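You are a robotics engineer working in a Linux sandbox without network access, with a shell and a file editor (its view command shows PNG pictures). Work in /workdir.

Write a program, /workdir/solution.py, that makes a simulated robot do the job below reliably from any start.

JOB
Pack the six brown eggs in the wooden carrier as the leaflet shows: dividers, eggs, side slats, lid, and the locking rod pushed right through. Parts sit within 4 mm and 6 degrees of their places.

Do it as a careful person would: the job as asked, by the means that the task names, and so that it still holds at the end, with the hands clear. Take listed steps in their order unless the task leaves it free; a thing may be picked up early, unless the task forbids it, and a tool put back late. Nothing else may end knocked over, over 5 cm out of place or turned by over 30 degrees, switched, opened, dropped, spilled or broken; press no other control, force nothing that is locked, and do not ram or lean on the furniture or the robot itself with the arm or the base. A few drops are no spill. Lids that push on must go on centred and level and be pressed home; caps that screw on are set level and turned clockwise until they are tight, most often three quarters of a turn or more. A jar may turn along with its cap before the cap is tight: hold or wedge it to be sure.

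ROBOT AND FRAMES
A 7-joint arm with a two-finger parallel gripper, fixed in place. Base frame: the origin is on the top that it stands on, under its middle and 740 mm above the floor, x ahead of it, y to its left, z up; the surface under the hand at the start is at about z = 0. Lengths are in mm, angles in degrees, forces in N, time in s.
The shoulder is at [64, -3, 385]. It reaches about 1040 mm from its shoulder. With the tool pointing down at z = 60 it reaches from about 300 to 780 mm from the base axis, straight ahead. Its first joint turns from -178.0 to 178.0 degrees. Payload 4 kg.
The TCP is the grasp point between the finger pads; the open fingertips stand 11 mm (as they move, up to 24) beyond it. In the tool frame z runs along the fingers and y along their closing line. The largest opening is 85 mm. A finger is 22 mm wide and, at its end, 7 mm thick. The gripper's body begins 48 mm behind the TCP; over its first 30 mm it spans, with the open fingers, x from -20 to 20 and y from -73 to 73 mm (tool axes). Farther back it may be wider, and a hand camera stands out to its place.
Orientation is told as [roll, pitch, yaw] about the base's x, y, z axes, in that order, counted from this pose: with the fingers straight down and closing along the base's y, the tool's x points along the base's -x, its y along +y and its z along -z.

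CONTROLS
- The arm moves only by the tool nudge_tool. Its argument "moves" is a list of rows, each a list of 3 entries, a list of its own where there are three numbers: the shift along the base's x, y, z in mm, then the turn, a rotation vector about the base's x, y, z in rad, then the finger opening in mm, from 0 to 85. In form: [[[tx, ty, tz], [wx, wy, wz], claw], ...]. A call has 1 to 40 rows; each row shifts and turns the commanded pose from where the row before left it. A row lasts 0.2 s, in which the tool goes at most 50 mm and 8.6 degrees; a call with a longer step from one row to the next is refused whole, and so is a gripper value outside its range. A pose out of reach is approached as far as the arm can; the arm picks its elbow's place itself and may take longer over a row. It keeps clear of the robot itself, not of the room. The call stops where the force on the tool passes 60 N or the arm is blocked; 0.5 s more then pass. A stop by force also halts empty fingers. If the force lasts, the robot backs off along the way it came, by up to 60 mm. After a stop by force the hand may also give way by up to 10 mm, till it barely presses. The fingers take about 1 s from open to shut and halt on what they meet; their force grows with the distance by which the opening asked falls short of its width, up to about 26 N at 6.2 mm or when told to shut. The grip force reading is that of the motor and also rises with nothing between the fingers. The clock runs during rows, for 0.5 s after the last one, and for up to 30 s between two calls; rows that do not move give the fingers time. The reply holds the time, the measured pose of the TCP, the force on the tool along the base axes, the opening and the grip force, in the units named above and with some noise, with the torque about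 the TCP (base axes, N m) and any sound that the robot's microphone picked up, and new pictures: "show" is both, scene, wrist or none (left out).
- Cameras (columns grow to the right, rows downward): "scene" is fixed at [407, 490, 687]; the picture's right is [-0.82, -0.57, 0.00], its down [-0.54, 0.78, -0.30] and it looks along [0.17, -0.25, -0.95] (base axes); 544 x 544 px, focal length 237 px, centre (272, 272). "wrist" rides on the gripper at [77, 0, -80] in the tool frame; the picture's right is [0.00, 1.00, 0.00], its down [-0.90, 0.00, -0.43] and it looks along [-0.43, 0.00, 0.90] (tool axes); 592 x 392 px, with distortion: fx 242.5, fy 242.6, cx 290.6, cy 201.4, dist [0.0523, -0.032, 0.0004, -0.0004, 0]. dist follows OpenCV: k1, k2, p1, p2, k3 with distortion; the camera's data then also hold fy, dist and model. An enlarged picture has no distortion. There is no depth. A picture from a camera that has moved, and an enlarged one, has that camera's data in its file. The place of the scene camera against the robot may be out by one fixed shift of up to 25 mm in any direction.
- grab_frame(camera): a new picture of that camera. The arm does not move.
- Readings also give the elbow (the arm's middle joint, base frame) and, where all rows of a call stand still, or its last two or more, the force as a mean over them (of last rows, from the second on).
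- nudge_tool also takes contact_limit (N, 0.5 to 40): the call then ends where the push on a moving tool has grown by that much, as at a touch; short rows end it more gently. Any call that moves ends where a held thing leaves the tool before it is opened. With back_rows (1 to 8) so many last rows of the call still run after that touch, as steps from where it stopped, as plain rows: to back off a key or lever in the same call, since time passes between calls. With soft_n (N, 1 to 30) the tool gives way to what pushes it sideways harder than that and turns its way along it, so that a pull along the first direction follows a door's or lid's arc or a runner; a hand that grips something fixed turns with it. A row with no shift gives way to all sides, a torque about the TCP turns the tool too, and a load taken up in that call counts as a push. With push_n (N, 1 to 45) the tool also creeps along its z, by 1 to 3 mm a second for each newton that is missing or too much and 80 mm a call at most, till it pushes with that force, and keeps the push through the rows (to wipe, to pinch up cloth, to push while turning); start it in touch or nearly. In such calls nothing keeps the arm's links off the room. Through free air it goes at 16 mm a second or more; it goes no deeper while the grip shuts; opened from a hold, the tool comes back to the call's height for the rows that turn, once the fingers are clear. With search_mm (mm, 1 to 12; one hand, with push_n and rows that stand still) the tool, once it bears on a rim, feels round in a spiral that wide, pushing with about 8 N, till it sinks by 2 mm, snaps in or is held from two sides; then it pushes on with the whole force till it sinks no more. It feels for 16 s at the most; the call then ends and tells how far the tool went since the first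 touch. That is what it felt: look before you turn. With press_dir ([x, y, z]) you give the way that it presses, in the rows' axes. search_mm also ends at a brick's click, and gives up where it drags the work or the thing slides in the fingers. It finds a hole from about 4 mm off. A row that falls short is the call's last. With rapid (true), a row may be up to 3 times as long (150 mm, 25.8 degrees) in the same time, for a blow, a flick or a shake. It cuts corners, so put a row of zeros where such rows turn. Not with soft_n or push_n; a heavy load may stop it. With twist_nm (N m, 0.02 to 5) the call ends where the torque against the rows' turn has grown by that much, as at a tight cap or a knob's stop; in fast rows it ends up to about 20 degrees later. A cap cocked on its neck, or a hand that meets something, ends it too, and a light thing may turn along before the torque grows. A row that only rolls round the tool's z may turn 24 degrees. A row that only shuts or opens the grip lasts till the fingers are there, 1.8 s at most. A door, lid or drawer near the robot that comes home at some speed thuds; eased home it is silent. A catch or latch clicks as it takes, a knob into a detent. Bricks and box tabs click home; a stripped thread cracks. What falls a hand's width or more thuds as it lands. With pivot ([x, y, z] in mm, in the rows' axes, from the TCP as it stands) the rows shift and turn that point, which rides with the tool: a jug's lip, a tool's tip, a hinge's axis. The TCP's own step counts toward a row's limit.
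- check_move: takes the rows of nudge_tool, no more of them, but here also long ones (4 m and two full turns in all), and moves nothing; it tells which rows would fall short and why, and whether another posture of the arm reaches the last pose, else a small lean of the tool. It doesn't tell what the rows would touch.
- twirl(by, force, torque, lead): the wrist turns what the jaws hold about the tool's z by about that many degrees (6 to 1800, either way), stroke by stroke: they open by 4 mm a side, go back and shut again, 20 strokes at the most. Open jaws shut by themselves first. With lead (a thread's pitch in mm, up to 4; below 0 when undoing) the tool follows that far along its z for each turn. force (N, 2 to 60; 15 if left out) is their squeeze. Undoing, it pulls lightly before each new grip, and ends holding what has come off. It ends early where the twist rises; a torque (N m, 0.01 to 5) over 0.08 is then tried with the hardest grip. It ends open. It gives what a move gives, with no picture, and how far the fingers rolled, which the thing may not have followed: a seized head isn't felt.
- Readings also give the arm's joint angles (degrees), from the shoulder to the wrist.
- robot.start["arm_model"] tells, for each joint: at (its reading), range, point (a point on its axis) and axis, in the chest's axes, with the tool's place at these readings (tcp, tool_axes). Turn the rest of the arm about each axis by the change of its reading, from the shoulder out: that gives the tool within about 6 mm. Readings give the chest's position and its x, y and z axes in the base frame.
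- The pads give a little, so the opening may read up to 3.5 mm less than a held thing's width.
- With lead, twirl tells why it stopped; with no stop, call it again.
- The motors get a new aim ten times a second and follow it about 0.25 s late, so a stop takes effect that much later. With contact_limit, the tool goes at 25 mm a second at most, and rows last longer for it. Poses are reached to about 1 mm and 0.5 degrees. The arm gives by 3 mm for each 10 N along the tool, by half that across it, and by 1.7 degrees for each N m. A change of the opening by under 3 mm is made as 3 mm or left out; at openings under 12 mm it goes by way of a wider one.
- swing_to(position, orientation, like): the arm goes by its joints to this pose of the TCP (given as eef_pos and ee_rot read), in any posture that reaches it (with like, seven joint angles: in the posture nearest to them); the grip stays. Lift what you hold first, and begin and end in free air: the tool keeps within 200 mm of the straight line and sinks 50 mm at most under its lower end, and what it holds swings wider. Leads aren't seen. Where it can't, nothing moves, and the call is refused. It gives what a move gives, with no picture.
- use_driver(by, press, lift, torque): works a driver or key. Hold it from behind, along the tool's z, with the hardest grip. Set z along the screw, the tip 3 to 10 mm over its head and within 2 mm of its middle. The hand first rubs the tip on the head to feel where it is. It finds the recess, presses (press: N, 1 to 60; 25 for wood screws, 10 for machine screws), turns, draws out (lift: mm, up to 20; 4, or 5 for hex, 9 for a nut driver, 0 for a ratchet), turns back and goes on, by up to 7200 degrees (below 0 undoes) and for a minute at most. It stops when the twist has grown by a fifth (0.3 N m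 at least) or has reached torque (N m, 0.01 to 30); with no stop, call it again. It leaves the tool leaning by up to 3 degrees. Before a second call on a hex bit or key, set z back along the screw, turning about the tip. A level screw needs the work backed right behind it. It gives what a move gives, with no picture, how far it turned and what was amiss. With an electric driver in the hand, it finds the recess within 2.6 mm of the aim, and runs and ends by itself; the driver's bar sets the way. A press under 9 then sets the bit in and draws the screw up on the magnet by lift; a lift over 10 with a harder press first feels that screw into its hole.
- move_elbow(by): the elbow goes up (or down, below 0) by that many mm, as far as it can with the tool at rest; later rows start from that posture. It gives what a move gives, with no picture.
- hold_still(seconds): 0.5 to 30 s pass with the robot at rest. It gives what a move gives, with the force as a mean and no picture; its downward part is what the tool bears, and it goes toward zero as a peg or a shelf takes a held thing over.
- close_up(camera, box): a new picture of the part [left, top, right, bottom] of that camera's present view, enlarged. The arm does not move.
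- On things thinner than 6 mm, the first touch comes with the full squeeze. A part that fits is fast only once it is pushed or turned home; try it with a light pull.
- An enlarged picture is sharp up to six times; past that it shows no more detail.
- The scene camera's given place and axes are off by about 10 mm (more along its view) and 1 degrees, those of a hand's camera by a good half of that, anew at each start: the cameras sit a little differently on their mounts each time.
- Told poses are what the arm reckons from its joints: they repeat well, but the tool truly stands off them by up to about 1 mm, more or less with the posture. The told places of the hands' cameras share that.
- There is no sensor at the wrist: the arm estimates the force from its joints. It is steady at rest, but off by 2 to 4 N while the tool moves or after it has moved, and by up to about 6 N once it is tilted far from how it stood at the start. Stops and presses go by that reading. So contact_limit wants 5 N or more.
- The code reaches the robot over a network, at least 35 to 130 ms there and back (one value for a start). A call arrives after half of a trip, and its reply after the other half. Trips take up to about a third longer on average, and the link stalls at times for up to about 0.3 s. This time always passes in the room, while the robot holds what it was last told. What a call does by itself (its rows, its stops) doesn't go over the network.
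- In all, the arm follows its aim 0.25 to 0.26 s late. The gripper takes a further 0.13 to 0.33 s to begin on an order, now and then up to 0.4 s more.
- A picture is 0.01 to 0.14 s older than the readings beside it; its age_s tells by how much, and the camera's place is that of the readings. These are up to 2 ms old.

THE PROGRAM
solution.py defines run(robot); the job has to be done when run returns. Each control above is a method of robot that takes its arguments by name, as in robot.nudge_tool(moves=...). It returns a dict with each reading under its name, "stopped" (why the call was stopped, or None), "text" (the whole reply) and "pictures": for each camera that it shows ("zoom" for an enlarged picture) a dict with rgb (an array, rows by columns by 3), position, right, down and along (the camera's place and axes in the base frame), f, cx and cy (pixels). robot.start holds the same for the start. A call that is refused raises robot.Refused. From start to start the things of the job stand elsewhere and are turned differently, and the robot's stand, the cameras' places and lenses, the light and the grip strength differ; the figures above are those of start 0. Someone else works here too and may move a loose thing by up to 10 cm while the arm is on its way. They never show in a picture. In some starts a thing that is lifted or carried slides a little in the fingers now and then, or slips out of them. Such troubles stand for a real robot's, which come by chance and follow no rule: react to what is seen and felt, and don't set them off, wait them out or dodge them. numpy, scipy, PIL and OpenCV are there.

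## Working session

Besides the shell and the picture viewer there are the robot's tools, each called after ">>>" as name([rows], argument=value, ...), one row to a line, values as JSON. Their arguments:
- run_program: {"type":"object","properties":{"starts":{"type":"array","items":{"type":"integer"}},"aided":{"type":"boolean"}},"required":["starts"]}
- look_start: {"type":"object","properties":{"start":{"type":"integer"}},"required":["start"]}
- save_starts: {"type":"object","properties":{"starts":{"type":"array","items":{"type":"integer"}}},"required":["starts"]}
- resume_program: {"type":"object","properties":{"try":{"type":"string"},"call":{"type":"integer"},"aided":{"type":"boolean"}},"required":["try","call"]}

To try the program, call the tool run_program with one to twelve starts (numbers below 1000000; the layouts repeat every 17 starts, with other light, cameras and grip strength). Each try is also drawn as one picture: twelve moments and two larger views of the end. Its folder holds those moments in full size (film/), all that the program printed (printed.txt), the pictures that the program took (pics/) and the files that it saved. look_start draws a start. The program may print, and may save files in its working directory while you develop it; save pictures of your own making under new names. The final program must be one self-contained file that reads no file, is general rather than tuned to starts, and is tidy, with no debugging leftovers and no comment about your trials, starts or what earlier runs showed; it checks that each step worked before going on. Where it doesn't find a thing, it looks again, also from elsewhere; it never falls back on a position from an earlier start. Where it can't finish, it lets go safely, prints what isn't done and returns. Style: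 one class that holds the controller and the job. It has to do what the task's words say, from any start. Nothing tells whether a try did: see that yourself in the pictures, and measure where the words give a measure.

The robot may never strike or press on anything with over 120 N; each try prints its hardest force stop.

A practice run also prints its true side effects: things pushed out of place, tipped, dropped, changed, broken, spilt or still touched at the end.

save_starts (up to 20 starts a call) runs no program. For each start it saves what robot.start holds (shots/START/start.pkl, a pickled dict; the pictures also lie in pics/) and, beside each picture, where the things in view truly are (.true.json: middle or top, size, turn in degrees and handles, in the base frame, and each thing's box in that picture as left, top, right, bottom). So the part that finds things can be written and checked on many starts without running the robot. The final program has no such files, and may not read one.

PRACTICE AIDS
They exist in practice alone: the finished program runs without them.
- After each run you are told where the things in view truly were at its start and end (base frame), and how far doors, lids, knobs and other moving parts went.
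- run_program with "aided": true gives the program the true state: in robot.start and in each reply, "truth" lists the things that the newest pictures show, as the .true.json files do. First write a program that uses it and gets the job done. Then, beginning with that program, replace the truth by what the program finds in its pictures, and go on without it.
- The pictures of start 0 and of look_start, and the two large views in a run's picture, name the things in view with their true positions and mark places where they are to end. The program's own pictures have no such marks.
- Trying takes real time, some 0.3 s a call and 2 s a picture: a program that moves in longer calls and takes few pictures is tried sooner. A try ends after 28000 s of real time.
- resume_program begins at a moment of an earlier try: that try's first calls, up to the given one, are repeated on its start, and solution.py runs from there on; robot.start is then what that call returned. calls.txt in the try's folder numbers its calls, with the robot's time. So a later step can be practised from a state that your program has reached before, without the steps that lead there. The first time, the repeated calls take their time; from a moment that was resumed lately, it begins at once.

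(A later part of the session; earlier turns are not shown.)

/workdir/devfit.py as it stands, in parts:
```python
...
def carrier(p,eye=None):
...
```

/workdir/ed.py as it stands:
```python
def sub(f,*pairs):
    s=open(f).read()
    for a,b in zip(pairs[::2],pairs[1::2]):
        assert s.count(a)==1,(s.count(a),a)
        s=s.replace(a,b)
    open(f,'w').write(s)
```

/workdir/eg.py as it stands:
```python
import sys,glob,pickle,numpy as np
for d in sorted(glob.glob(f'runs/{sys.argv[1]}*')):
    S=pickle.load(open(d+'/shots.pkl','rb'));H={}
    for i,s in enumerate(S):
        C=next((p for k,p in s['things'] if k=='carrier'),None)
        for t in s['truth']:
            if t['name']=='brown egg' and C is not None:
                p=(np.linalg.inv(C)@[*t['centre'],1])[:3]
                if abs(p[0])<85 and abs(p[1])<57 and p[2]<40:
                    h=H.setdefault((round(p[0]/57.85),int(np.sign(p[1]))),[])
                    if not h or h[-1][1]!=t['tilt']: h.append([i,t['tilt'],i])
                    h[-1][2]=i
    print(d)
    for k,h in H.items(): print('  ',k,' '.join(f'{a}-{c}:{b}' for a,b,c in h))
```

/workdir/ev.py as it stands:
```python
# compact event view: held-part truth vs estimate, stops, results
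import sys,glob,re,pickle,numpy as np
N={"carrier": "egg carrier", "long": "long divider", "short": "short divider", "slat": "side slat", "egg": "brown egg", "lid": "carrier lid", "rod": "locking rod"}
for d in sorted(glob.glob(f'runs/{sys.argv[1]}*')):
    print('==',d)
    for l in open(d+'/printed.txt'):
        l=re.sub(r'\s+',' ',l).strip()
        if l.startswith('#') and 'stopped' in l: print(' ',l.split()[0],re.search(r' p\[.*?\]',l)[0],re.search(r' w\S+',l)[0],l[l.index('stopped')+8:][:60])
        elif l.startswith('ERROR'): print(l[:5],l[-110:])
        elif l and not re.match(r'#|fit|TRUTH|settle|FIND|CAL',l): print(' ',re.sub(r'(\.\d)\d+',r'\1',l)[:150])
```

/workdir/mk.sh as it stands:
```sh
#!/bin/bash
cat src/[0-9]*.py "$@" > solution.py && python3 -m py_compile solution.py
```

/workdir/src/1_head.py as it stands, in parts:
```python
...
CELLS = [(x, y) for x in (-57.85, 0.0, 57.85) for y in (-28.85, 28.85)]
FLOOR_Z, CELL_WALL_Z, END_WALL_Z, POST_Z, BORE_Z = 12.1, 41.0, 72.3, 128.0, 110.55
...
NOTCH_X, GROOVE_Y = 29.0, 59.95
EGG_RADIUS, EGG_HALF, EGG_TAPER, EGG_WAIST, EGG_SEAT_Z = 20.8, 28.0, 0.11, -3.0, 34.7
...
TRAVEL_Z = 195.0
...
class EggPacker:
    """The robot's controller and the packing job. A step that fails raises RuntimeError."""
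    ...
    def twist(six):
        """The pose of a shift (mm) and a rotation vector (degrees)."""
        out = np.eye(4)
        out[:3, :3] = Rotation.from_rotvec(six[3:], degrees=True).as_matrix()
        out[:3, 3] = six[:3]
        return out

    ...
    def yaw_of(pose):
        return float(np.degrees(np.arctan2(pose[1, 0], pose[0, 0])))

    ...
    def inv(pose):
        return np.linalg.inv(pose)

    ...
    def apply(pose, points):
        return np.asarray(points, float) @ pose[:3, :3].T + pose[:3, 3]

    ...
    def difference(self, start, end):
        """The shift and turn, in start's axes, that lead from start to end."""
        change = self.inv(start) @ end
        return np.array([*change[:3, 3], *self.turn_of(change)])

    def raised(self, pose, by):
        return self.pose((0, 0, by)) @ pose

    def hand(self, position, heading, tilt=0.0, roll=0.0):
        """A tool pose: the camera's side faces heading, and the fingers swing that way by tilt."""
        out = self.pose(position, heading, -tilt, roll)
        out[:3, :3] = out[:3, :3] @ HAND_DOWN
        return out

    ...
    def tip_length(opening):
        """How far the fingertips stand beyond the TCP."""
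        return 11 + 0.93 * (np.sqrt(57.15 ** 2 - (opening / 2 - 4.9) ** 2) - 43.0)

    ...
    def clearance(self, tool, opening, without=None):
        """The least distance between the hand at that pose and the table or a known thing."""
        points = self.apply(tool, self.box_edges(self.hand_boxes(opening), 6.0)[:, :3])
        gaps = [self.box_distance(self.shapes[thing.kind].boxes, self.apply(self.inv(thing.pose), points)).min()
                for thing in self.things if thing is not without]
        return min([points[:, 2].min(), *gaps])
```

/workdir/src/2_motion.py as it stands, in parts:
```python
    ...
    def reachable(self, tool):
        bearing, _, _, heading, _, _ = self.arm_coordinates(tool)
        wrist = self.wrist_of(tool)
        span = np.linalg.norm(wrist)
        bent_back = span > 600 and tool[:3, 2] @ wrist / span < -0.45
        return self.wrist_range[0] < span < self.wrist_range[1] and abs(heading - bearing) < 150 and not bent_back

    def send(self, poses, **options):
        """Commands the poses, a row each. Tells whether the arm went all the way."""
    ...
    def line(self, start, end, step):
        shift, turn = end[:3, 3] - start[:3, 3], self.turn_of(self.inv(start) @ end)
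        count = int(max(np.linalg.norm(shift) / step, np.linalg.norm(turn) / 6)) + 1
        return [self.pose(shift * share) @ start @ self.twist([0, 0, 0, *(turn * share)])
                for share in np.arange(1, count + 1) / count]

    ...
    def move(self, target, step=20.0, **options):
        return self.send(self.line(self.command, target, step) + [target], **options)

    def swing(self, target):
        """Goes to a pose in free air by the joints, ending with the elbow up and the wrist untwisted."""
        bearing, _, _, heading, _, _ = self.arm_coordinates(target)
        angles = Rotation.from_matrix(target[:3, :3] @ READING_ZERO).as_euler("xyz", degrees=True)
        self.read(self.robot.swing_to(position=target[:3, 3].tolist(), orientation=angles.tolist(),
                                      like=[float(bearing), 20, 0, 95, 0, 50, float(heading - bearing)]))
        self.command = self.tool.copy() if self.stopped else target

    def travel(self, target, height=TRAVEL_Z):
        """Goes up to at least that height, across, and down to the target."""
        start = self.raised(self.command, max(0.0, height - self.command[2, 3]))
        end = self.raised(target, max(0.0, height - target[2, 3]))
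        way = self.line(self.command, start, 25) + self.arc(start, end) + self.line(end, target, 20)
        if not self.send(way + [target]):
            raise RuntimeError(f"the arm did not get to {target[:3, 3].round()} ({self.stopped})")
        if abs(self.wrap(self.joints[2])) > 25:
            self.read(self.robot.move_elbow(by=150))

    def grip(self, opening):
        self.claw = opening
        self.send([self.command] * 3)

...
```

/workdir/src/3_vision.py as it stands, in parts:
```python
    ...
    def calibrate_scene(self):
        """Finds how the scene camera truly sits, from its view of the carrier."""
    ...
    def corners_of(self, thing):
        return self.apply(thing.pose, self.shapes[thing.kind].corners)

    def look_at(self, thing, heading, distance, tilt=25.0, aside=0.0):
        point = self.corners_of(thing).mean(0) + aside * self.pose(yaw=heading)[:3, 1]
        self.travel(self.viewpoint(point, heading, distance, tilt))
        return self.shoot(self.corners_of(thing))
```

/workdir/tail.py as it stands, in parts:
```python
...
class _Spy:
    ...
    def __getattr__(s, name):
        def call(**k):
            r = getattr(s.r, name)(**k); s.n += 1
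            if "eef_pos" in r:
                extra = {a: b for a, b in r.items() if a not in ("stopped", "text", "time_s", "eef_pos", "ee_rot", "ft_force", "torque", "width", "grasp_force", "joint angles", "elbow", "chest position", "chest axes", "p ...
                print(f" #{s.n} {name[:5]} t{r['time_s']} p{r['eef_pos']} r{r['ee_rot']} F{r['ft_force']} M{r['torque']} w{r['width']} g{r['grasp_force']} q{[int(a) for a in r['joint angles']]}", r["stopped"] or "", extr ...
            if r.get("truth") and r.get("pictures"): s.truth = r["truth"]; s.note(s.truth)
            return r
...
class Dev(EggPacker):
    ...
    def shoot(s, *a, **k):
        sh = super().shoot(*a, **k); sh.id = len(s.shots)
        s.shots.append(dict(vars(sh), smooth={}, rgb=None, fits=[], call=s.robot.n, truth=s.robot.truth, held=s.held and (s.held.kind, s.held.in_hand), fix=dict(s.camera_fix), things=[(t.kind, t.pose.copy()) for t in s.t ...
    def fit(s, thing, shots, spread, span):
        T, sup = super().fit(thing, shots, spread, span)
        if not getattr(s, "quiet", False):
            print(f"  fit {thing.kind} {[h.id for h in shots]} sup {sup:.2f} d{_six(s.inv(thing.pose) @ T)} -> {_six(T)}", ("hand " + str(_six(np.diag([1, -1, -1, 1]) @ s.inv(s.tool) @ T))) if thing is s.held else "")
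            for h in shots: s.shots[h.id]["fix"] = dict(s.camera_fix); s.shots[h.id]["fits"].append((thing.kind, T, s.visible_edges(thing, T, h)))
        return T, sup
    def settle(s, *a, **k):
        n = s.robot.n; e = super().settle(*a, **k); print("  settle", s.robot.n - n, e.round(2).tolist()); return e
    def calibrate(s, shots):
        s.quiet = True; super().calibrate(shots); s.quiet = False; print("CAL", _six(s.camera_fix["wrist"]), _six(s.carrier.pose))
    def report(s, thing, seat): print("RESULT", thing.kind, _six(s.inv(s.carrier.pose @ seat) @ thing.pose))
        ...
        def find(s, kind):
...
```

```bash
cd /workdir && cp src/5_job.py tmp/5_job_old.py && cat > src/5_job.py <<'E'
    # ---------------------------------------------------------------- handling

    def refine(self, thing, shots, spread=(4, 4, 0.5, 0.1, 0.1, 2), span=6.0, least=0.45):
        """Fits a thing to the pictures and keeps the result if enough of its edges were found."""
        pose, support = self.fit(thing, shots, spread, span)
        if support >= least:
            thing.pose = pose
        return support >= least

    def see_carrier(self, shots):
        self.carrier.pose = self.pose((*self.carrier.pose[:2, 3], 0), self.yaw_of(self.carrier.pose))
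        return self.refine(self.carrier, shots, (4, 4, 0.5, 0.05, 0.05, 2))

    def study_carrier(self):
        self.carrier = self.find("carrier")
        yaw = self.yaw_of(self.carrier.pose)
        sides = [(-45, 330, 5, 0), (-135, 260, -5, 0), (-90, 240, 15, 120), (-90, 240, 15, -120),
                 (45, 260, 0, 0), (0, 200, 15, 0)]
        self.calibrate([self.look_at(self.carrier, yaw + turn, *view) for turn, *view in sides])
        self.travel(self.raised(self.command, 120))
        self.calibrate_scene()

    def take(self, part, tool, thickness, squeeze=8.0):
        """Comes down on a part from just above it and grips it."""
        self.settle(self.raised(tool, 22), [(0, 0, 20)], (1, 0.5, 1))
        if not self.move(tool, 8, contact_limit=10):
            raise RuntimeError(f"the fingers met something on their way to the {part.kind}")
        self.grip(max(0.0, thickness - squeeze))
        if not max(2.0, thickness - 3.5) < self.width < thickness + 3:
            raise RuntimeError(f"the fingers missed the {part.kind}")
        in_hand = self.inv(self.tool) @ part.pose
        across = in_hand[:3, np.abs(in_hand[1, :3]).argmax()]
        squared = self.twist([0, 0, 0, *np.degrees(np.cross(across, (0, np.sign(across[1]), 0)))])
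        part.in_hand, part.taken_at, self.held = squared @ in_hand, self.tool, part

    def lift(self, by):
        if not self.move(self.raised(self.command, by), 8):
            raise RuntimeError(f"the {self.held.kind} did not come up ({self.stopped})")

    def let_go(self, opening):
        self.held.pose = self.tool @ self.held.in_hand
        self.held = None
        self.grip(opening)

    def farthest_shift(self, part, pose):
        corners = self.shapes[part.kind].corners
        return np.linalg.norm(self.apply(pose, corners) - self.apply(part.pose, corners), axis=1).max()

    def edge_on(self, tool):
        """Whether the scene camera lies in the plane of the finger pads, and so cannot see a slide."""
        ray = tool[:3, 3] - self.views["scene"]["position"]
        return abs(ray @ tool[:3, 1]) < 0.22 * np.linalg.norm(ray)

    def see_held(self, zoom):
        """Measures the carrier and the held part anew. Tells whether the part has slid in the fingers."""
        part = self.held
        shots = [self.shoot(self.apply(self.tool @ part.in_hand, zoom)), self.shoot(self.corners_of(self.carrier))]
        if not self.see_carrier(shots):
            raise RuntimeError("the carrier is no longer where it was")
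        across = np.abs(part.in_hand[1, :3]) > 0.7
        before, slid = part.pose, False
        if part.kind not in PLATES or not self.edge_on(self.tool):
            corners = self.corners_of(part)
            both = shots + [self.shoot(np.vstack([corners - 10, corners + 10]), "scene")]
            unmoved = self.fit(part, both, (0.5, 0.5, 0.5, 0.2, 0.2, 0.2), 1.6)[1]
            pose, support = self.fit(part, both, [*np.where(across, 0.4, 12), *np.where(across, 10, 0.2)], 16)
            if max(support, unmoved) < 0.4:
                raise RuntimeError(f"the {part.kind} is not to be seen in the hand")
            slid = self.farthest_shift(part, pose) > 2.5 and support > unmoved - 0.02
            if slid:
                part.pose = pose
        self.refine(part, shots, (3, 1, 0.05, 0.02, 0.02, 0.5), 3, 0.3)
        part.in_hand = self.inv(self.tool) @ part.pose
        return slid or self.farthest_shift(part, before) > 2

    def over(self, seat, by):
        """The tool pose that holds the part so far above its seat in the carrier."""
        return self.raised(self.carrier.pose @ seat @ self.inv(self.held.in_hand), by)

    def bring(self, seat, by, zoom):
        """Carries the held part to hover above its seat, until it is seen to lie still in the fingers."""
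        for attempt in range(5):
            if attempt == 0 or self.edge_on(self.tool):
                high = self.over(seat, 0)
                high[2, 3] = TRAVEL_Z
                turns = [self.pose(high[:3, 3], turn) @ self.pose(-high[:3, 3]) @ high for turn in (0, 25, -25, 45, -45)]
                self.travel(next((tool for tool in turns if self.reachable(tool) and not self.edge_on(tool)), high))
                self.see_held(zoom)
            seated = self.over(seat, 0)
            if not self.reachable(seated) or self.clearance(self.raised(seated, 2), self.width, self.held) < 0.5:
                raise RuntimeError(f"the {self.held.kind} lies too far askew in the fingers")
            self.travel(self.over(seat, by), self.command[2, 3], contact_limit=10)
            if not self.see_held(zoom):
                return
        raise RuntimeError(f"the {self.held.kind} keeps sliding in the fingers")

    # ----------------------------------------------------------------- the job

    def plate_grasp(self, plate):
        """A grip on the plate's upper edge that the arm can reach. The plate's x comes to face the camera's side."""
        least_tilt, offset = PLATES[plate.kind]
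        height = self.shapes[plate.kind].high[2]
        options = sorted((lean + turn / 20, turn, lean) for turn in (0, 180) for lean in range(0, 31, 3))
        for _, turn, lean in options:
            pose = plate.pose @ self.pose(yaw=turn)
            tool = pose @ self.hand((offset, 0, height - 17), 0, least_tilt + lean) @ self.pose((0, 0, -self.tip_length(4)))
            if self.reachable(tool) and self.reachable(self.raised(tool, 40)):
                plate.pose = pose
                return tool
        raise RuntimeError(f"the {plate.kind} is out of reach")

    def place_plate(self, kind, seat):
        plate = self.find(kind)
        half, _, height = self.shapes[kind].high
        self.claw = 24
        for above in (130, 50):
            self.travel(self.raised(self.plate_grasp(plate), above), TRAVEL_Z if above > 100 else 0)
            if not self.refine(plate, [self.shoot(self.corners_of(plate))], span=above / 16):
                raise RuntimeError(f"the {kind} is no longer where it was")
        self.take(plate, self.plate_grasp(plate), 4.5)
        self.lift(40)
        zoom = [(25, 0, height), (half + 8, 0, height), (half + 8, 0, -10)]
        mouth = (END_WALL_Z if kind == "slat" else CELL_WALL_Z) - seat[2, 3]
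        for _ in range(4):
            self.bring(seat, mouth + 8, zoom)
            if self.insert_plate(seat, mouth, zoom):
                break
            self.move(self.over(seat, mouth + 15), 6)
        else:
            raise RuntimeError(f"the {kind} does not go into its slots")
        self.let_go(14)
        self.move(self.raised(self.command, 40), 10)
        shots = [self.look_at(self.carrier, self.yaw_of(self.tool), 250), self.shoot(self.corners_of(self.carrier), "scene")]
        self.see_carrier(shots)
        self.refine(plate, shots, (2, 2, 3, 1, 1, 1), 3)
        self.report(plate, seat)

    def insert_plate(self, seat, mouth, zoom):
        """Lowers the held plate into its slots. Tells whether it went all the way."""
        plate = self.held
        half = self.shapes[plate.kind].high[0]
        self.settle(self.over(seat, mouth + 2), self.apply(plate.in_hand, [(-half, 0, 0), (half, 0, 0)]), (0.4, 0.3, 1))
        aim = self.command
        if plate.kind == "slat":
            # The slat has square ends: it is eased in with small circles, and a caught end shows as a slide.
            axes = self.carrier.pose[:3, :3]
            eased = [self.pose(axes @ (1.2 * np.sin(k * np.pi / 9), 1.2 * np.sin(k * np.pi / 4), -1 - k / 7)) @ aim
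                     for k in range(37)]
            if not self.send(eased + self.line(eased[-1], self.raised(aim, -10), 3), contact_limit=14):
                return False
            if self.see_held(zoom):
                return False
        self.move(self.raised(aim, -mouth - 2), 4, contact_limit=8)
        return self.tool[2, 3] < self.over(seat, 3)[2, 3]

    def egg_grasp(self, egg, heading, tilt, depth):
        waist = self.apply(egg.pose, (0, 0, EGG_WAIST))
        return self.hand(waist, heading, tilt) @ self.pose((tilt / 6, 0, depth - self.tip_length(41)))

    def place_egg(self, egg, cell, depth, ask, gap):
        yaw = self.yaw_of(self.carrier.pose)
        bearing = np.degrees(np.arctan2(*(egg.pose[:3, 3] - self.shoulder)[1::-1]))
        tilt = next(t for t in range(0, 45, 2) if self.reachable(self.raised(self.egg_grasp(egg, bearing, t, depth), 140)))
        self.claw = 58
        self.travel(self.raised(self.egg_grasp(egg, bearing, tilt, depth), 60))
        egg.pose = self.pose((*egg.pose[:2, 3], EGG_SEAT_Z + 2), bearing)
        self.refine(egg, [self.shoot(self.corners_of(egg))], (4, 4, 0.3, 0.01, 0.01, 0.01), 5)
        self.take(egg, self.egg_grasp(egg, bearing, tilt, depth), 39, 39 - ask)
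        self.lift(30)
        self.refine(egg, [self.shoot(self.apply(self.tool @ egg.in_hand, self.shapes["egg"].corners))], (2, 2, 0.3, 0.01, 0.01, 0.01), 3)
        egg.in_hand = self.inv(self.tool) @ egg.pose
        seat = self.pose((*cell, EGG_SEAT_Z))
        self.travel(self.over(seat, 60))
        self.see_held(self.shapes["egg"].corners)
        lowest = min(self.apply(self.over(seat, 0), [(x, 0, self.tip_length(41)) for x in (-11, 11)])[:, 2])
        drop = max(gap, CELL_WALL_Z + 0.7 - lowest)
        self.settle(self.over(seat, drop + 3 * (drop < 2)), [egg.in_hand[:3, 3]], (0.3, 0.3, 0.5))
        if drop < 2:
            self.move(self.raised(self.command, -3))
        print("drop", depth, ask, tilt, self.difference(self.carrier.pose @ seat, self.tool @ egg.in_hand), self.width)
        self.shoot(self.corners_of(self.carrier))
        self.let_go(46)
        self.move(self.raised(self.command, 40), 10)
        egg.pose = self.carrier.pose @ seat
        self.refine(egg, [self.shoot(self.corners_of(egg)), self.shoot(self.corners_of(egg), "scene")], (2, 2, 2, 5, 5, 0.01), 3)
        self.report(egg, seat)

    def run(self):
        self.move(self.raised(self.command, max(0, 370 - self.command[2, 3])))
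        self.swing(self.hand((480, 50, 380), 0, 15))
        self.study_carrier()
        for kind, seat in (("long", self.pose((0, 0, FLOOR_Z))), *[("short", self.pose((x, 0, FLOOR_Z), -90)) for x in (-NOTCH_X, NOTCH_X)]):
            self.attempt(self.place_plate, kind, seat)
        eggs = [self.find("egg") for _ in CELLS]
        eggs.sort(key=lambda e: np.hypot(*(e.pose[:2, 3] - self.shoulder[:2])))
        for egg, cell, variant in zip(eggs, CELLS, VARIANTS):
            self.attempt(self.place_egg, egg, cell, *variant)
        for y in (GROOVE_Y, -GROOVE_Y):
            self.attempt(self.place_plate, "slat", self.pose((0, y, CELL_WALL_Z)))

    def attempt(self, step, *arguments):
        for _ in range(2):
            known = list(self.things)
            try:
                return step(*arguments)
            except RuntimeError as trouble:
                print("RETRY", trouble)
                self.shoot(None, "scene")
                if self.held and self.width > self.claw + 1.5:
                    self.travel(self.raised(self.held.taken_at, 30))
                    self.move(self.held.taken_at, 5, contact_limit=10)
                self.held, self.things = None, known
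                self.grip(self.width + 12)
                self.move(self.raised(self.command, 50))


def run(robot):
    EggPacker(robot).run()
E
python3 - <<'E'
from ed import sub
sub('src/1_head.py','GREEN = ','# Each plate\'s least tilt of the hand and the place of the grip along it.\nPLATES = {"long": (12, 3), "short": (22, -15), "slat": (0, 8)}\nGREEN = ')
sub('src/2_motion.py','def travel(self, target, height=TRAVEL_Z):','def travel(self, target, height=TRAVEL_Z, **options):','if not self.send(way + [target]):','if not self.send(way + [target] * 3, **options):')
E
cat > var.py <<'E'
VARIANTS = [(-9.5, 30, 0.8), (10, 34, 0), (-9.5, 30, 1.5), (3, 34, 0), (-6, 31, 0), (10, 34, 0)]
E
./mk.sh tail.py var.py
```

```text
(no output)
```

>>> run_program(starts=[1,2,6,7,8,13], aided=true)

```text
start 1: the program ran to its end; ended at 534 s after 342 calls; force stops 0; side effects: none; picture: runs/009_start1/film.png
truly, at the start (base frame, mm): egg carrier middle [451.0, 47.0, 64.0], turned 51.0 degrees; long divider middle [326.0, -171.0, 24.0], turned 49.0 degrees; short divider middle [387.0, -223.0, 24.0], turned 49.0 degrees; side slat middle [296.0, -145.0, 26.0], turned 49.0 degrees; short divider middle [356.0, -197.0, 24.0], turned 49.0 degrees; side slat middle [265.0, -119.0, 26.0], turned 49.0 degrees; brown egg middle [648.0, 182.0, 37.0], turned 31.0 degrees; brown egg middle [712.0, 222.0, 37.0], turned 31.0 degrees; brown egg middle [776.0, 261.0, 37.0], turned 31.0 degrees; brown egg middle [687.0, 119.0, 37.0], turned 31.0 degrees; brown egg middle [751.0, 158.0, 37.0], turned 31.0 degrees; brown egg middle [815.0, 197.0, 37.0], turned 31.0 degrees; carrier lid middle [628.0, 348.0, 15.0], turned 45.0 degrees; locking rod middle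 [252.0, 22.0, 28.0], turned -48.0 degrees; carrier leaflet middle [300.0, 288.0, 133.0], turned 46.0 degrees
truly, at the end (base frame, mm): egg carrier middle [451.0, 46.0, 64.0], turned 52.0 degrees; long divider middle [451.0, 46.0, 26.0], turned 51.0 degrees; short divider middle [433.0, 23.0, 26.0], turned -48.0 degrees; side slat middle [404.0, 84.0, 56.0], turned 52.0 degrees; short divider middle [469.0, 69.0, 26.0], turned -38.0 degrees; side slat middle [498.0, 9.0, 56.0], turned -128.0 degrees; brown egg middle [436.0, -16.0, 35.0], turned 65.0 degrees; brown egg middle [472.0, 30.0, 35.0], turned 63.0 degrees; brown egg middle [508.0, 75.0, 35.0], turned 59.0 degrees; brown egg middle [391.0, 16.0, 34.0], turned 78.0 degrees; brown egg middle [427.0, 63.0, 34.0], turned 77.0 degrees; brown egg middle [463.0, 111.0, 35.0], turned 74.0 degrees; carrier lid middle [628.0, 348.0, 15.0], turned 45.0 degrees; locking rod middle [252.0, 22.0, 28.0], turned -48.0 degrees; rod rest middle [251.0, 21.0, 15.0], turned 42.0 degrees; slotted board middle [326.0, -171.0, 9.0], turned 49.0 degrees

start 2: the program ran to its end; ended at 636 s after 442 calls; force stops 0; side effects: none; picture: runs/009_start2/film.png
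truly, at the start (base frame, mm): egg carrier middle [503.0, 100.0, 64.0], turned 40.0 degrees; long divider middle [360.0, -98.0, 24.0], turned 71.0 degrees; short divider middle [435.0, -125.0, 24.0], turned 71.0 degrees; side slat middle [322.0, -85.0, 26.0], turned 71.0 degrees; short divider middle [398.0, -112.0, 24.0], turned 71.0 degrees; side slat middle [284.0, -72.0, 26.0], turned 71.0 degrees; brown egg middle [679.0, 211.0, 37.0], turned 42.0 degrees; brown egg middle [735.0, 261.0, 37.0], turned 42.0 degrees; brown egg middle [791.0, 311.0, 37.0], turned 42.0 degrees; brown egg middle [729.0, 155.0, 37.0], turned 42.0 degrees; brown egg middle [785.0, 205.0, 37.0], turned 42.0 degrees; brown egg middle [841.0, 255.0, 37.0], turned 42.0 degrees; carrier lid middle [603.0, 317.0, 15.0], turned 44.0 degrees; locking rod middle [208.0, 0.0, 28.0], turned -42.0 degrees; carrier leaflet middle [307.0, 294.0, 133.0], turned 45.0 degrees; egg board middle [760.0, 233.0, 7.0], turned 42.0 degrees
truly, at the end (base frame, mm): egg carrier middle [504.0, 100.0, 64.0], turned 40.0 degrees; long divider middle [504.0, 100.0, 26.0], turned 40.0 degrees; short divider middle [482.0, 82.0, 26.0], turned -59.0 degrees; side slat middle [465.0, 146.0, 56.0], turned 40.0 degrees; short divider middle [526.0, 119.0, 26.0], turned -50.0 degrees; side slat middle [283.0, -80.0, 26.0], turned 71.0 degrees; brown egg middle [478.0, 40.0, 35.0], turned 63.0 degrees; brown egg middle [521.0, 79.0, 35.0], turned 58.0 degrees; brown egg middle [565.0, 115.0, 34.0], turned 63.0 degrees; brown egg middle [487.0, 123.0, 35.0], turned 65.0 degrees; brown egg middle [528.0, 160.0, 35.0], turned 63.0 degrees; carrier lid middle [603.0, 317.0, 15.0], turned 44.0 degrees; locking rod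 middle [208.0, 0.0, 28.0], turned -42.0 degrees; slotted board middle [361.0, -99.0, 9.0], turned 71.0 degrees; rod rest middle [207.0, 0.0, 15.0], turned 48.0 degrees; carrier leaflet middle [307.0, 294.0, 133.0], turned 45.0 degrees

start 6: the program ran to its end; ended at 579 s after 356 calls; force stops 0; side effects: none; picture: runs/009_start6/film.png
truly, at the start (base frame, mm): egg carrier middle [486.0, 70.0, 64.0], turned 47.0 degrees; long divider middle [350.0, -117.0, 24.0], turned 25.0 degrees; short divider middle [384.0, -189.0, 24.0], turned 25.0 degrees; side slat middle [333.0, -81.0, 26.0], turned 25.0 degrees; short divider middle [367.0, -153.0, 24.0], turned 25.0 degrees; side slat middle [316.0, -45.0, 26.0], turned 25.0 degrees; brown egg middle [673.0, 204.0, 37.0], turned 47.0 degrees; brown egg middle [724.0, 259.0, 37.0], turned 47.0 degrees; brown egg middle [776.0, 314.0, 37.0], turned 47.0 degrees; brown egg middle [728.0, 153.0, 37.0], turned 47.0 degrees; brown egg middle [779.0, 208.0, 37.0], turned 47.0 degrees; brown egg middle [830.0, 262.0, 37.0], turned 47.0 degrees; carrier lid middle [563.0, 315.0, 15.0], turned 50.0 degrees; locking rod middle [237.0, 13.0, 28.0], turned -30.0 degrees; carrier leaflet middle [291.0, 348.0, 133.0], turned 44.0 degrees; egg board middle [751.0, 233.0, 7.0], turned 47.0 degrees
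truly, at the end (base frame, mm): egg carrier middle [484.0, 68.0, 64.0], turned 47.0 degrees; long divider middle [484.0, 68.0, 26.0], turned 47.0 degrees; short divider middle [464.0, 47.0, 26.0], turned -43.0 degrees; side slat middle [440.0, 109.0, 56.0], turned 47.0 degrees; short divider middle [394.0, -173.0, 20.0], turned 45.0 degrees; side slat middle [528.0, 27.0, 56.0], turned 47.0 degrees; brown egg middle [465.0, 6.0, 35.0], turned 73.0 degrees; brown egg middle [504.0, 49.0, 35.0], turned 70.0 degrees; brown egg middle [547.0, 92.0, 35.0], turned 68.0 degrees; brown egg middle [422.0, 47.0, 35.0], turned 55.0 degrees; brown egg middle [464.0, 89.0, 35.0], turned 71.0 degrees; brown egg middle [503.0, 135.0, 33.0], turned 63.0 degrees; carrier lid middle [563.0, 315.0, 15.0], turned 50.0 degrees; locking rod middle [237.0, 13.0, 28.0], turned -29.0 degrees; slotted board middle [348.0, -113.0, 9.0], turned 25.0 degrees; rod rest middle [236.0, 12.0, 15.0], turned 61.0 degrees

start 7: the program ran to its end; ended at 572 s after 388 calls; force stops 0; side effects: none; picture: runs/009_start7/film.png
truly, at the start (base frame, mm): egg carrier middle [493.0, 37.0, 64.0], turned 73.0 degrees; long divider middle [341.0, -185.0, 24.0], turned 50.0 degrees; short divider middle [403.0, -237.0, 24.0], turned 50.0 degrees; side slat middle [310.0, -160.0, 26.0], turned 50.0 degrees; short divider middle [372.0, -211.0, 24.0], turned 50.0 degrees; side slat middle [279.0, -134.0, 26.0], turned 50.0 degrees; brown egg middle [655.0, 153.0, 37.0], turned 50.0 degrees; brown egg middle [703.0, 211.0, 37.0], turned 50.0 degrees; brown egg middle [750.0, 268.0, 37.0], turned 50.0 degrees; brown egg middle [713.0, 105.0, 37.0], turned 50.0 degrees; brown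 egg middle [761.0, 163.0, 37.0], turned 50.0 degrees; brown egg middle [808.0, 221.0, 37.0], turned 50.0 degrees; carrier lid middle [622.0, 341.0, 15.0], turned 43.0 degrees; locking rod middle [165.0, -91.0, 28.0], turned -44.0 degrees; slotted board middle [341.0, -185.0, 9.0], turned 50.0 degrees
truly, at the end (base frame, mm): egg carrier middle [491.0, 38.0, 64.0], turned 73.0 degrees; long divider middle [491.0, 38.0, 26.0], turned 73.0 degrees; short divider middle [483.0, 10.0, 26.0], turned -17.0 degrees; side slat middle [433.0, 55.0, 56.0], turned 73.0 degrees; short divider middle [500.0, 66.0, 26.0], turned -17.0 degrees; side slat middle [549.0, 21.0, 56.0], turned 73.0 degrees; brown egg middle [501.0, -26.0, 35.0], turned 108.0 degrees; brown egg middle [518.0, 29.0, 35.0], turned 103.0 degrees; brown egg middle [535.0, 86.0, 35.0], turned 99.0 degrees; brown egg middle [447.0, -10.0, 34.0], turned 110.0 degrees; brown egg middle [465.0, 46.0, 34.0], turned 102.0 degrees; brown egg middle [482.0, 104.0, 35.0], turned 91.0 degrees; carrier lid middle [622.0, 341.0, 15.0], turned 43.0 degrees; locking rod middle [165.0, -91.0, 28.0], turned -44.0 degrees; slotted board middle [341.0, -185.0, 9.0], turned 50.0 degrees; carrier leaflet middle [297.0, 287.0, 133.0], turned 45.0 degrees

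start 8: the program ran to its end; ended at 540 s after 337 calls; force stops 0; side effects: none; picture: runs/009_start8/film.png
truly, at the start (base frame, mm): egg carrier middle [470.0, 81.0, 64.0], turned 24.0 degrees; long divider middle [319.0, -140.0, 24.0], turned 29.0 degrees; short divider middle [358.0, -210.0, 24.0], turned 29.0 degrees; side slat middle [299.0, -106.0, 26.0], turned 29.0 degrees; short divider middle [338.0, -175.0, 24.0], turned 29.0 degrees; side slat middle [279.0, -71.0, 26.0], turned 29.0 degrees; brown egg middle [642.0, 147.0, 37.0], turned 49.0 degrees; brown egg middle [691.0, 203.0, 37.0], turned 49.0 degrees; brown egg middle [741.0, 259.0, 37.0], turned 49.0 degrees; brown egg middle [698.0, 97.0, 37.0], turned 49.0 degrees; brown egg middle [748.0, 153.0, 37.0], turned 49.0 degrees; brown egg middle [797.0, 210.0, 37.0], turned 49.0 degrees; carrier lid middle [626.0, 390.0, 15.0], turned 21.0 degrees; locking rod middle [227.0, 25.0, 28.0], turned -43.0 degrees; carrier leaflet middle [238.0, 292.0, 133.0], turned 49.0 degrees; egg board middle [719.0, 178.0, 7.0], turned 49.0 degrees
truly, at the end (base frame, mm): egg carrier middle [469.0, 81.0, 64.0], turned 24.0 degrees; long divider middle [469.0, 81.0, 26.0], turned 24.0 degrees; short divider middle [443.0, 69.0, 26.0], turned -66.0 degrees; side slat middle [445.0, 135.0, 56.0], turned 24.0 degrees; short divider middle [496.0, 93.0, 26.0], turned -66.0 degrees; side slat middle [494.0, 26.0, 56.0], turned -156.0 degrees; brown egg middle [427.0, 31.0, 35.0], turned 61.0 degrees; brown egg middle [480.0, 55.0, 35.0], turned 54.0 degrees; brown egg middle [535.0, 77.0, 35.0], turned 57.0 degrees; brown egg middle [406.0, 83.0, 35.0], turned 64.0 degrees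; brown egg middle [459.0, 106.0, 35.0], turned 60.0 degrees; brown egg middle [512.0, 129.0, 35.0], turned 56.0 degrees; carrier lid middle [626.0, 390.0, 15.0], turned 21.0 degrees; locking rod middle [227.0, 25.0, 28.0], turned -43.0 degrees; rod rest middle [226.0, 25.0, 15.0], turned 47.0 degrees; slotted board middle [319.0, -140.0, 9.0], turned 29.0 degrees

start 13: the program ran to its end; ended at 636 s after 337 calls; force stops 2, the hardest at 74 N; side effects: none; picture: runs/009_start13/film.png
truly, at the start (base frame, mm): egg carrier middle [487.0, 74.0, 64.0], turned 68.0 degrees; long divider middle [300.0, -199.0, 24.0], turned 43.0 degrees; short divider middle [354.0, -258.0, 24.0], turned 43.0 degrees; side slat middle [273.0, -169.0, 26.0], turned 43.0 degrees; short divider middle [327.0, -228.0, 24.0], turned 43.0 degrees; side slat middle [246.0, -140.0, 26.0], turned 43.0 degrees; brown egg middle [665.0, 166.0, 37.0], turned 55.0 degrees; brown egg middle [708.0, 227.0, 37.0], turned 55.0 degrees; brown egg middle [752.0, 288.0, 37.0], turned 55.0 degrees; brown egg middle [726.0, 122.0, 37.0], turned 55.0 degrees; brown egg middle [770.0, 184.0, 37.0], turned 55.0 degrees; brown egg middle [813.0, 245.0, 37.0], turned 55.0 degrees; carrier lid middle [604.0, 343.0, 15.0], turned 42.0 degrees; locking rod middle [225.0, 14.0, 28.0], turned -48.0 degrees; carrier leaflet middle [281.0, 326.0, 133.0], turned 48.0 degrees; rod rest middle [224.0, 14.0, 15.0], turned 42.0 degrees
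truly, at the end (base frame, mm): egg carrier middle [493.0, -33.0, 64.0], turned 68.0 degrees; long divider middle [300.0, -199.0, 24.0], turned 43.0 degrees; short divider middle [352.0, -258.0, 24.0], turned 42.0 degrees; side slat middle [282.0, -179.0, 21.0], turned 42.0 degrees; short divider middle [327.0, -228.0, 24.0], turned 43.0 degrees; side slat middle [245.0, -140.0, 26.0], turned 43.0 degrees; brown egg middle [664.0, 166.0, 37.0], turned 57.0 degrees; brown egg middle [705.0, 224.0, 36.0], turned 72.0 degrees; brown egg middle [751.0, 289.0, 37.0], turned 55.0 degrees; brown egg middle [725.0, 124.0, 37.0], turned 54.0 degrees; brown egg middle [770.0, 183.0, 37.0], turned 50.0 degrees; brown egg middle [813.0, 244.0, 37.0], turned 48.0 degrees; carrier lid middle [604.0, 343.0, 15.0], turned 42.0 degrees; locking rod middle [225.0, 14.0, 28.0], turned -48.0 degrees; slotted board middle [300.0, -199.0, 9.0], turned 43.0 degrees; rod rest middle [224.0, 14.0, 15.0], turned 42.0 degrees
```

```bash
cd /workdir; python3 ev.py 009 | cut -c1-125; python3 eg.py 009; grep -h ^CAL runs/009*/printed.txt
```

```text
== runs/009_start1
  RESULT long [ 0.5 -0.4 0.5 0.2 -0.0 -0.5]
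  RESULT short [-0.0 0.3 0.1 -0.1 -0.2 0.0]
  RESULT short [-0.4 -0.3 0.7 0.0 -0.1 -0.0]
  drop -9.5 30 0 [-0.0 -0.2 0.5 -0.1 0.2 -0.3] 37.1
  RESULT egg [ 0.1 1.8 -0.0 -0.0 1.7 -5.5]
  drop 10 34 0 [-0.2 0.1 20.1 -0. -0.1 0.0] 40.0
  RESULT egg [ -1.3 0.4 0.3 -0.0 -11.8 0.3]
  drop -9.5 30 0 [ 0.0 -0.2 1.3 0.1 0.0 0.0] 37.6
  RESULT egg [ 0.4 2.0 -0.2 -0.0 1.2 -6.7]
  drop 3 34 0 [-0.1 -0.2 12.6 -0.1 0.1 -0.1] 40.0
  RESULT egg [ -1.1 0.5 0.1 -0.1 -12.5 0.8]
  drop -6 31 10 [-0.3 0.3 5.6 0.0 0. -0.1] 38.7
  RESULT egg [ 0.5 1.9 0.2 -0.1 1.6 -7.7]
  drop 10 34 14 [-0.1 0.1 21.3 0.0 0. -0.0] 40.3
  RESULT egg [ 0.0 2.0 0.6 0.1 -1.8 -8. ]
  RESULT slat [ 0.0 0.4 0.2 0.0 -0.0 0.5]
  RESULT slat [ 0.2 0.3 0.2 -0.0 0.2 0.3]
== runs/009_start13
  RETRY the carrier is no longer where it was
  RETRY the carrier is no longer where it was
  RETRY the carrier is no longer where it was
  RETRY the carrier is no longer where it was
  RETRY the carrier is no longer where it was
  RETRY the carrier is no longer where it was
  #141  p[334.6, -274.3, 51.1]  w4.0 in row 8: the force on the tool changed by as much as was as
  RETRY the carrier is no longer where it was
  RETRY the fingers missed the egg
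  RETRY the carrier is no longer where it was
  #193  p[438.5, 31.7, 58.9]  w58.4 in row 3: the force on the tool changed by as much as was as
  RETRY the fingers met something on their way to the egg
  RETRY the carrier is no longer where it was
  #217  p[516.6, 62.5, 98.6]  w64.4 in row 2: the force on the tool passed its limit at 74 N (th
  #218  p[513.4, 64.6, 79.5]  w65.6 in row 3: the force on the tool passed its limit at 60 N (th
  #225  p[514.3, 63.7, 79.8]  w58.4 in row 3: the force on the tool changed by as much as was as
  RETRY the fingers met something on their way to the egg
  RETRY the carrier is no longer where it was
  #250  p[459.2, 82.6, 59.3]  w58.0 in row 4: the force on the tool changed by as much as was as
  RETRY the fingers met something on their way to the egg
  RETRY the carrier is no longer where it was
  RETRY the fingers missed the egg
  RETRY the carrier is no longer where it was
  RETRY the fingers missed the egg
  RETRY the carrier is no longer where it was
  #317  p[277.8, -162.7, 56.6]  w4.8 in row 8: the force on the tool changed by as much as was as
  RETRY the slat is no longer where it was
  RETRY the slat is no longer where it was
  RETRY the slat is no longer where it was
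== runs/009_start2
  RESULT long [-0.4 0.1 0.5 0.0 -0.1 0.0]
  RESULT short [ 1.1 0.4 0.1 0.2 -0. 0.0]
  RESULT short [ 0.2 -0.0 0.0 0.2 0.2 -0.1]
  drop -9.5 30 0 [ 0. -0.1 0.7 0.0 -0.1 -0.1] 36.0
  RESULT egg [-0.1 0.4 -0.4 -0.0 0.7 -2.6]
  drop 10 34 0 [ 0.3 0. 18.8 0.1 0.1 -0.2] 40.0
  RESULT egg [ 2.0 -1.7 -0.6 0.0 2.4 1.2]
  drop -9.5 30 4 [ 0.1 -0.0 2.1 -0.1 0.1 -0.0] 36.4
  RESULT egg [-0.5 1.5 -0.5 0.0 -1.0 -6.5 ]
  drop 3 34 8 [-0.0 0.2 12.1 -0.1 0.1 -0.2] 39.6
  RESULT egg [ 1.6 -0.4 -0. 0.2 11.0 2.8]
  drop -6 31 16 [ 0.1 0.0 6.5 -0.0 0.3 0.0] 38.0
  RESULT egg [-0.8 0.9 -0.9 -0.0 -7.5 0.6]
  drop 10 34 20 [ 0.0 -0.2 21.1 -0.0 0.3 0.0] 39.2
  RESULT egg [-0.2 0.7 -0.6 0.0 -2.1 -2.9]
  RESULT slat [ 0.3 0.2 0.0 -0.0 -0.0 -0.5]
  #373  p[543.0, 53.2, 94.9]  w4.8 in row 6: the force on the tool changed by as much as was as
  #396  p[540.1, 51.8, 90.9]  w4.8 in row 7: the force on the tool changed by as much as was as
  RETRY the slat does not go into its slots
  #401  p[285.3, -72.9, 64.9]  w4.8 in row 5: the force on the tool changed by as much as was as
  RETRY the slat keeps sliding in the fingers
  #440  p[283.4, -78.1, 54.3]  w4.8 in row 7: the force on the tool changed by as much as was as
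== runs/009_start6
  #42  p[484.2, 68.0, 50.6]  w4.0 in row 9: the force on the tool changed by as much as was as
  #56  p[483.3, 67.0, 50.4]  w4.0 in row 9: the force on the tool changed by as much as was as
  #67  p[483.8, 67.5, 50.5]  w4.0 in row 9: the force on the tool changed by as much as was as
  RESULT long [ 0.4 0.1 0.0 0.0 -0.1 0.4]
  RETRY the carrier is no longer where it was
  #109  p[360.9, -201.3, 48.2]  w4.0 in row 8: the force on the tool changed by as much as was as
  RESULT short [ 1.7 -0.3 0.3 0.1 -0.1 0.2]
  #157  p[343.4, -159.0, 195.3]  w0.0 in row 6: the held thing left the tool; the commanded pose i
  RETRY the arm did not get to [486. 105. 195.] (stopped in row 6: the held thing left the tool; the commanded pose is now th
  RETRY the short is no longer where it was
  drop -9.5 30 0 [ 0.0 -0.1 1.1 0.0 -0.1 -0.2] 36.8
  RESULT egg [-0.0 -0.0 -0.1 -0.0 0.9 -3.2]
  drop 10 34 0 [ 0.1 -0.2 19.2 0.0 0.1 0.0] 40.8
  RESULT egg [ 0.6 1.7 0.5 -0.6 4.6 -14.0]
  drop -9.5 30 2 [ 0.4 -0.2 1.8 0.1 0.0 -0.2] 36.0
  RESULT egg [-0.4 0.5 -0.0 0.0 -0.3 -4.6]
  drop 3 34 8 [ 0.3 -0.2 14.6 -0.1 0.2 -0.1] 39.5
  RESULT egg [ 1.3 -0.3 0.3 0.2 9.4 2.8]
  drop -6 31 14 [0.0 0.2 6.4 0.3 0.1 0.0] 38.8
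  RESULT egg [ 2.1 -0.2 -0.2 0.3 6.9 5.5]
  drop 10 34 20 [ 0.1 0.2 21.8 0.2 0.1 -0.0] 39.5
  RESULT egg [ 2.4 2.4 0.3 -0.0 1.0 1.0]
  RESULT slat [ 0.2 0.2 -0.6 -0.0 -0.0 -0.5]
  RESULT slat [ 0.4 0.0 -0.7 0.0 0.1 0.7]
== runs/009_start7
  RESULT long [-0.7 0.1 -0.2 0.0 0.0 -0.2]
  RESULT short [ 0.2 -0.2 -0.2 0.1 -0.1 -0.0]
  RESULT short [-0.2 0.0 -0.0 0.1 -0.1 -0.2]
  drop -9.5 30 0 [ 0.0 -0.2 1.4 -0. -0. -0.1] 36.8
  RESULT egg [-0.4 0.5 0.8 0.0 -0.6 -4.8 ]
  drop 10 34 0 [ 0.3 -0.3 20.9 -0.1 -0.1 0.0] 41.6
  RESULT egg [-0.3 -0.6 -0.1 -0.7 -7.9 10.9]
  drop -9.5 30 0 [ 0.1 0.2 1.2 -0.1 0. -0.0] 36.8
  RESULT egg [-0.1 0.5 0.8 0.0 -0.2 -4.4 ]
  drop 3 34 2 [ 0.2 -0.0 13.0 -0.1 0.1 -0.1] 41.2
  RESULT egg [-0.0 -1.1 -0.4 -0.5 -3.6 14.2]
  drop -6 31 6 [ 0.0 0.3 3.6 -0.0 -0.1 0.0] 36.4
  RESULT egg [ 0.4 1.1 0.0 -0.1 1.9 -4.9]
  drop 10 34 14 [ 0.2 -0.2 20.6 0.0 0.0 0.0] 40.0
  RESULT egg [ 2.1 -0.2 -1.4 0.2 8.7 1.8]
  RESULT slat [-0.2 0.3 -0.7 0.0 0.0 -0.4 ]
  RESULT slat [ 0.0 0.0 -0.1 -0.1 0.0 0.3]
== runs/009_start8
  RESULT long [ 0.4 0.2 0.6 -0.3 0.1 -0.1]
  RESULT short [ 1.1 0.1 0.6 -0.1 -0.2 -0.1]
  RESULT short [-0.4 -0.2 1.8 0.0 -0.3 0.1]
  drop -9.5 30 0 [ 0.6 0.0 2.5 -0.1 -0. 0.0] 35.8
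  RESULT egg [-0.3 0.1 0.6 -0.0 1.2 -3.5]
  drop 10 34 0 [ 0.0 0.0 18.7 -0.0 -0.2 0.3] 41.6
  RESULT egg [ 1.1 -1.5 0.5 0.7 7.1 12.1]
  drop -9.5 30 0 [ 0.1 0.1 1.4 -0.0 -0.2 0.2] 36.8
  RESULT egg [-0.2 0.4 0.2 -0.0 0.6 -2.9]
  drop 3 34 0 [ 0.0 0.0 13.3 -0.1 -0.0 0.2] 41.3
  RESULT egg [ 0.9 -1.5 0.1 0.4 4.3 12.5]
  drop -6 31 4 [-0.0 -0.1 3.9 0.0 -0.0 0.1] 38.7
  RESULT egg [ 0.6 -1.1 -0.3 0.2 6.3 4.5]
  drop 10 34 10 [ 0.1 -0.2 18.1 0.1 -0.0 0.1] 40.6
  RESULT egg [ 1.2 -1.6 -0.1 0.3 4.6 7.7]
  RESULT slat [-0. -0.3 -0.1 -0.0 -0.0 -0.0]
  RESULT slat [ 0.4 -0.1 -0.9 -0.3 0.2 0.1]
runs/009_start1
   (-1, -1) 44-44:1 45-112:6
   (-1, 1) 53-112:20
   (0, -1) 60-60:2 61-112:8
   (0, 1) 69-112:13
   (1, -1) 77-112:11
   (1, 1) 85-112:9
runs/009_start13
runs/009_start2
   (-1, -1) 45-52:3 53-171:2
   (-1, 1) 53-94:45 95-171:44
   (0, -1) 60-60:1 61-171:7
   (0, 1) 69-171:12
   (1, -1) 77-94:8 95-171:9
   (1, 1) 85-171:4
runs/009_start6
   (-1, -1) 65-65:1 66-133:3
   (-1, 1) 74-133:15
   (0, -1) 81-81:4 82-133:5
   (0, 1) 90-133:10
   (1, -1) 98-133:17
   (1, 1) 106-133:35
runs/009_start7
   (-1, -1) 44-44:2 45-97:5 98-112:6 113-136:7
   (-1, 1) 53-136:12
   (0, -1) 60-60:4 61-136:5
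   (0, 1) 69-94:13 95-136:12
   (1, -1) 76-76:5 77-96:8 97-112:9 113-136:10
   (1, 1) 85-131:18 132-136:19
runs/009_start8
   (-1, -1) 42-42:3 43-105:4 106-110:5
   (-1, 1) 51-110:14
   (0, -1) 58-58:1 59-92:3 93-110:4
   (0, 1) 67-110:12
   (1, -1) 74-74:1 75-110:9
   (1, 1) 83-110:12
CAL [ 2.38  2.5  -8.54  0.49  0.22  0.23] [451.36  46.52  -0.04  51.39   0.01   0.  ]
CAL [-6.7  -5.63 -7.86 -0.01  0.17  0.03] [486.96  74.37   0.01  68.18   0.03   0.  ]
CAL [ 3.87 -1.91 -6.13  0.31  0.48  0.17] [503.    99.43  -0.04  40.17   0.02   0.01]
CAL [-0.98  2.08  1.11  0.06 -0.6  -0.11] [485.7   69.62   0.02  46.6    0.01   0.01]
CAL [-4.92  1.62  2.46 -0.39 -0.28 -0.45] [492.94  37.1    0.06  73.24   0.02  -0.  ]
CAL [-5.67  0.07  6.16  0.35  0.82 -0.08] [470.71  80.69  -0.23  23.87  -0.    -0.02]
```

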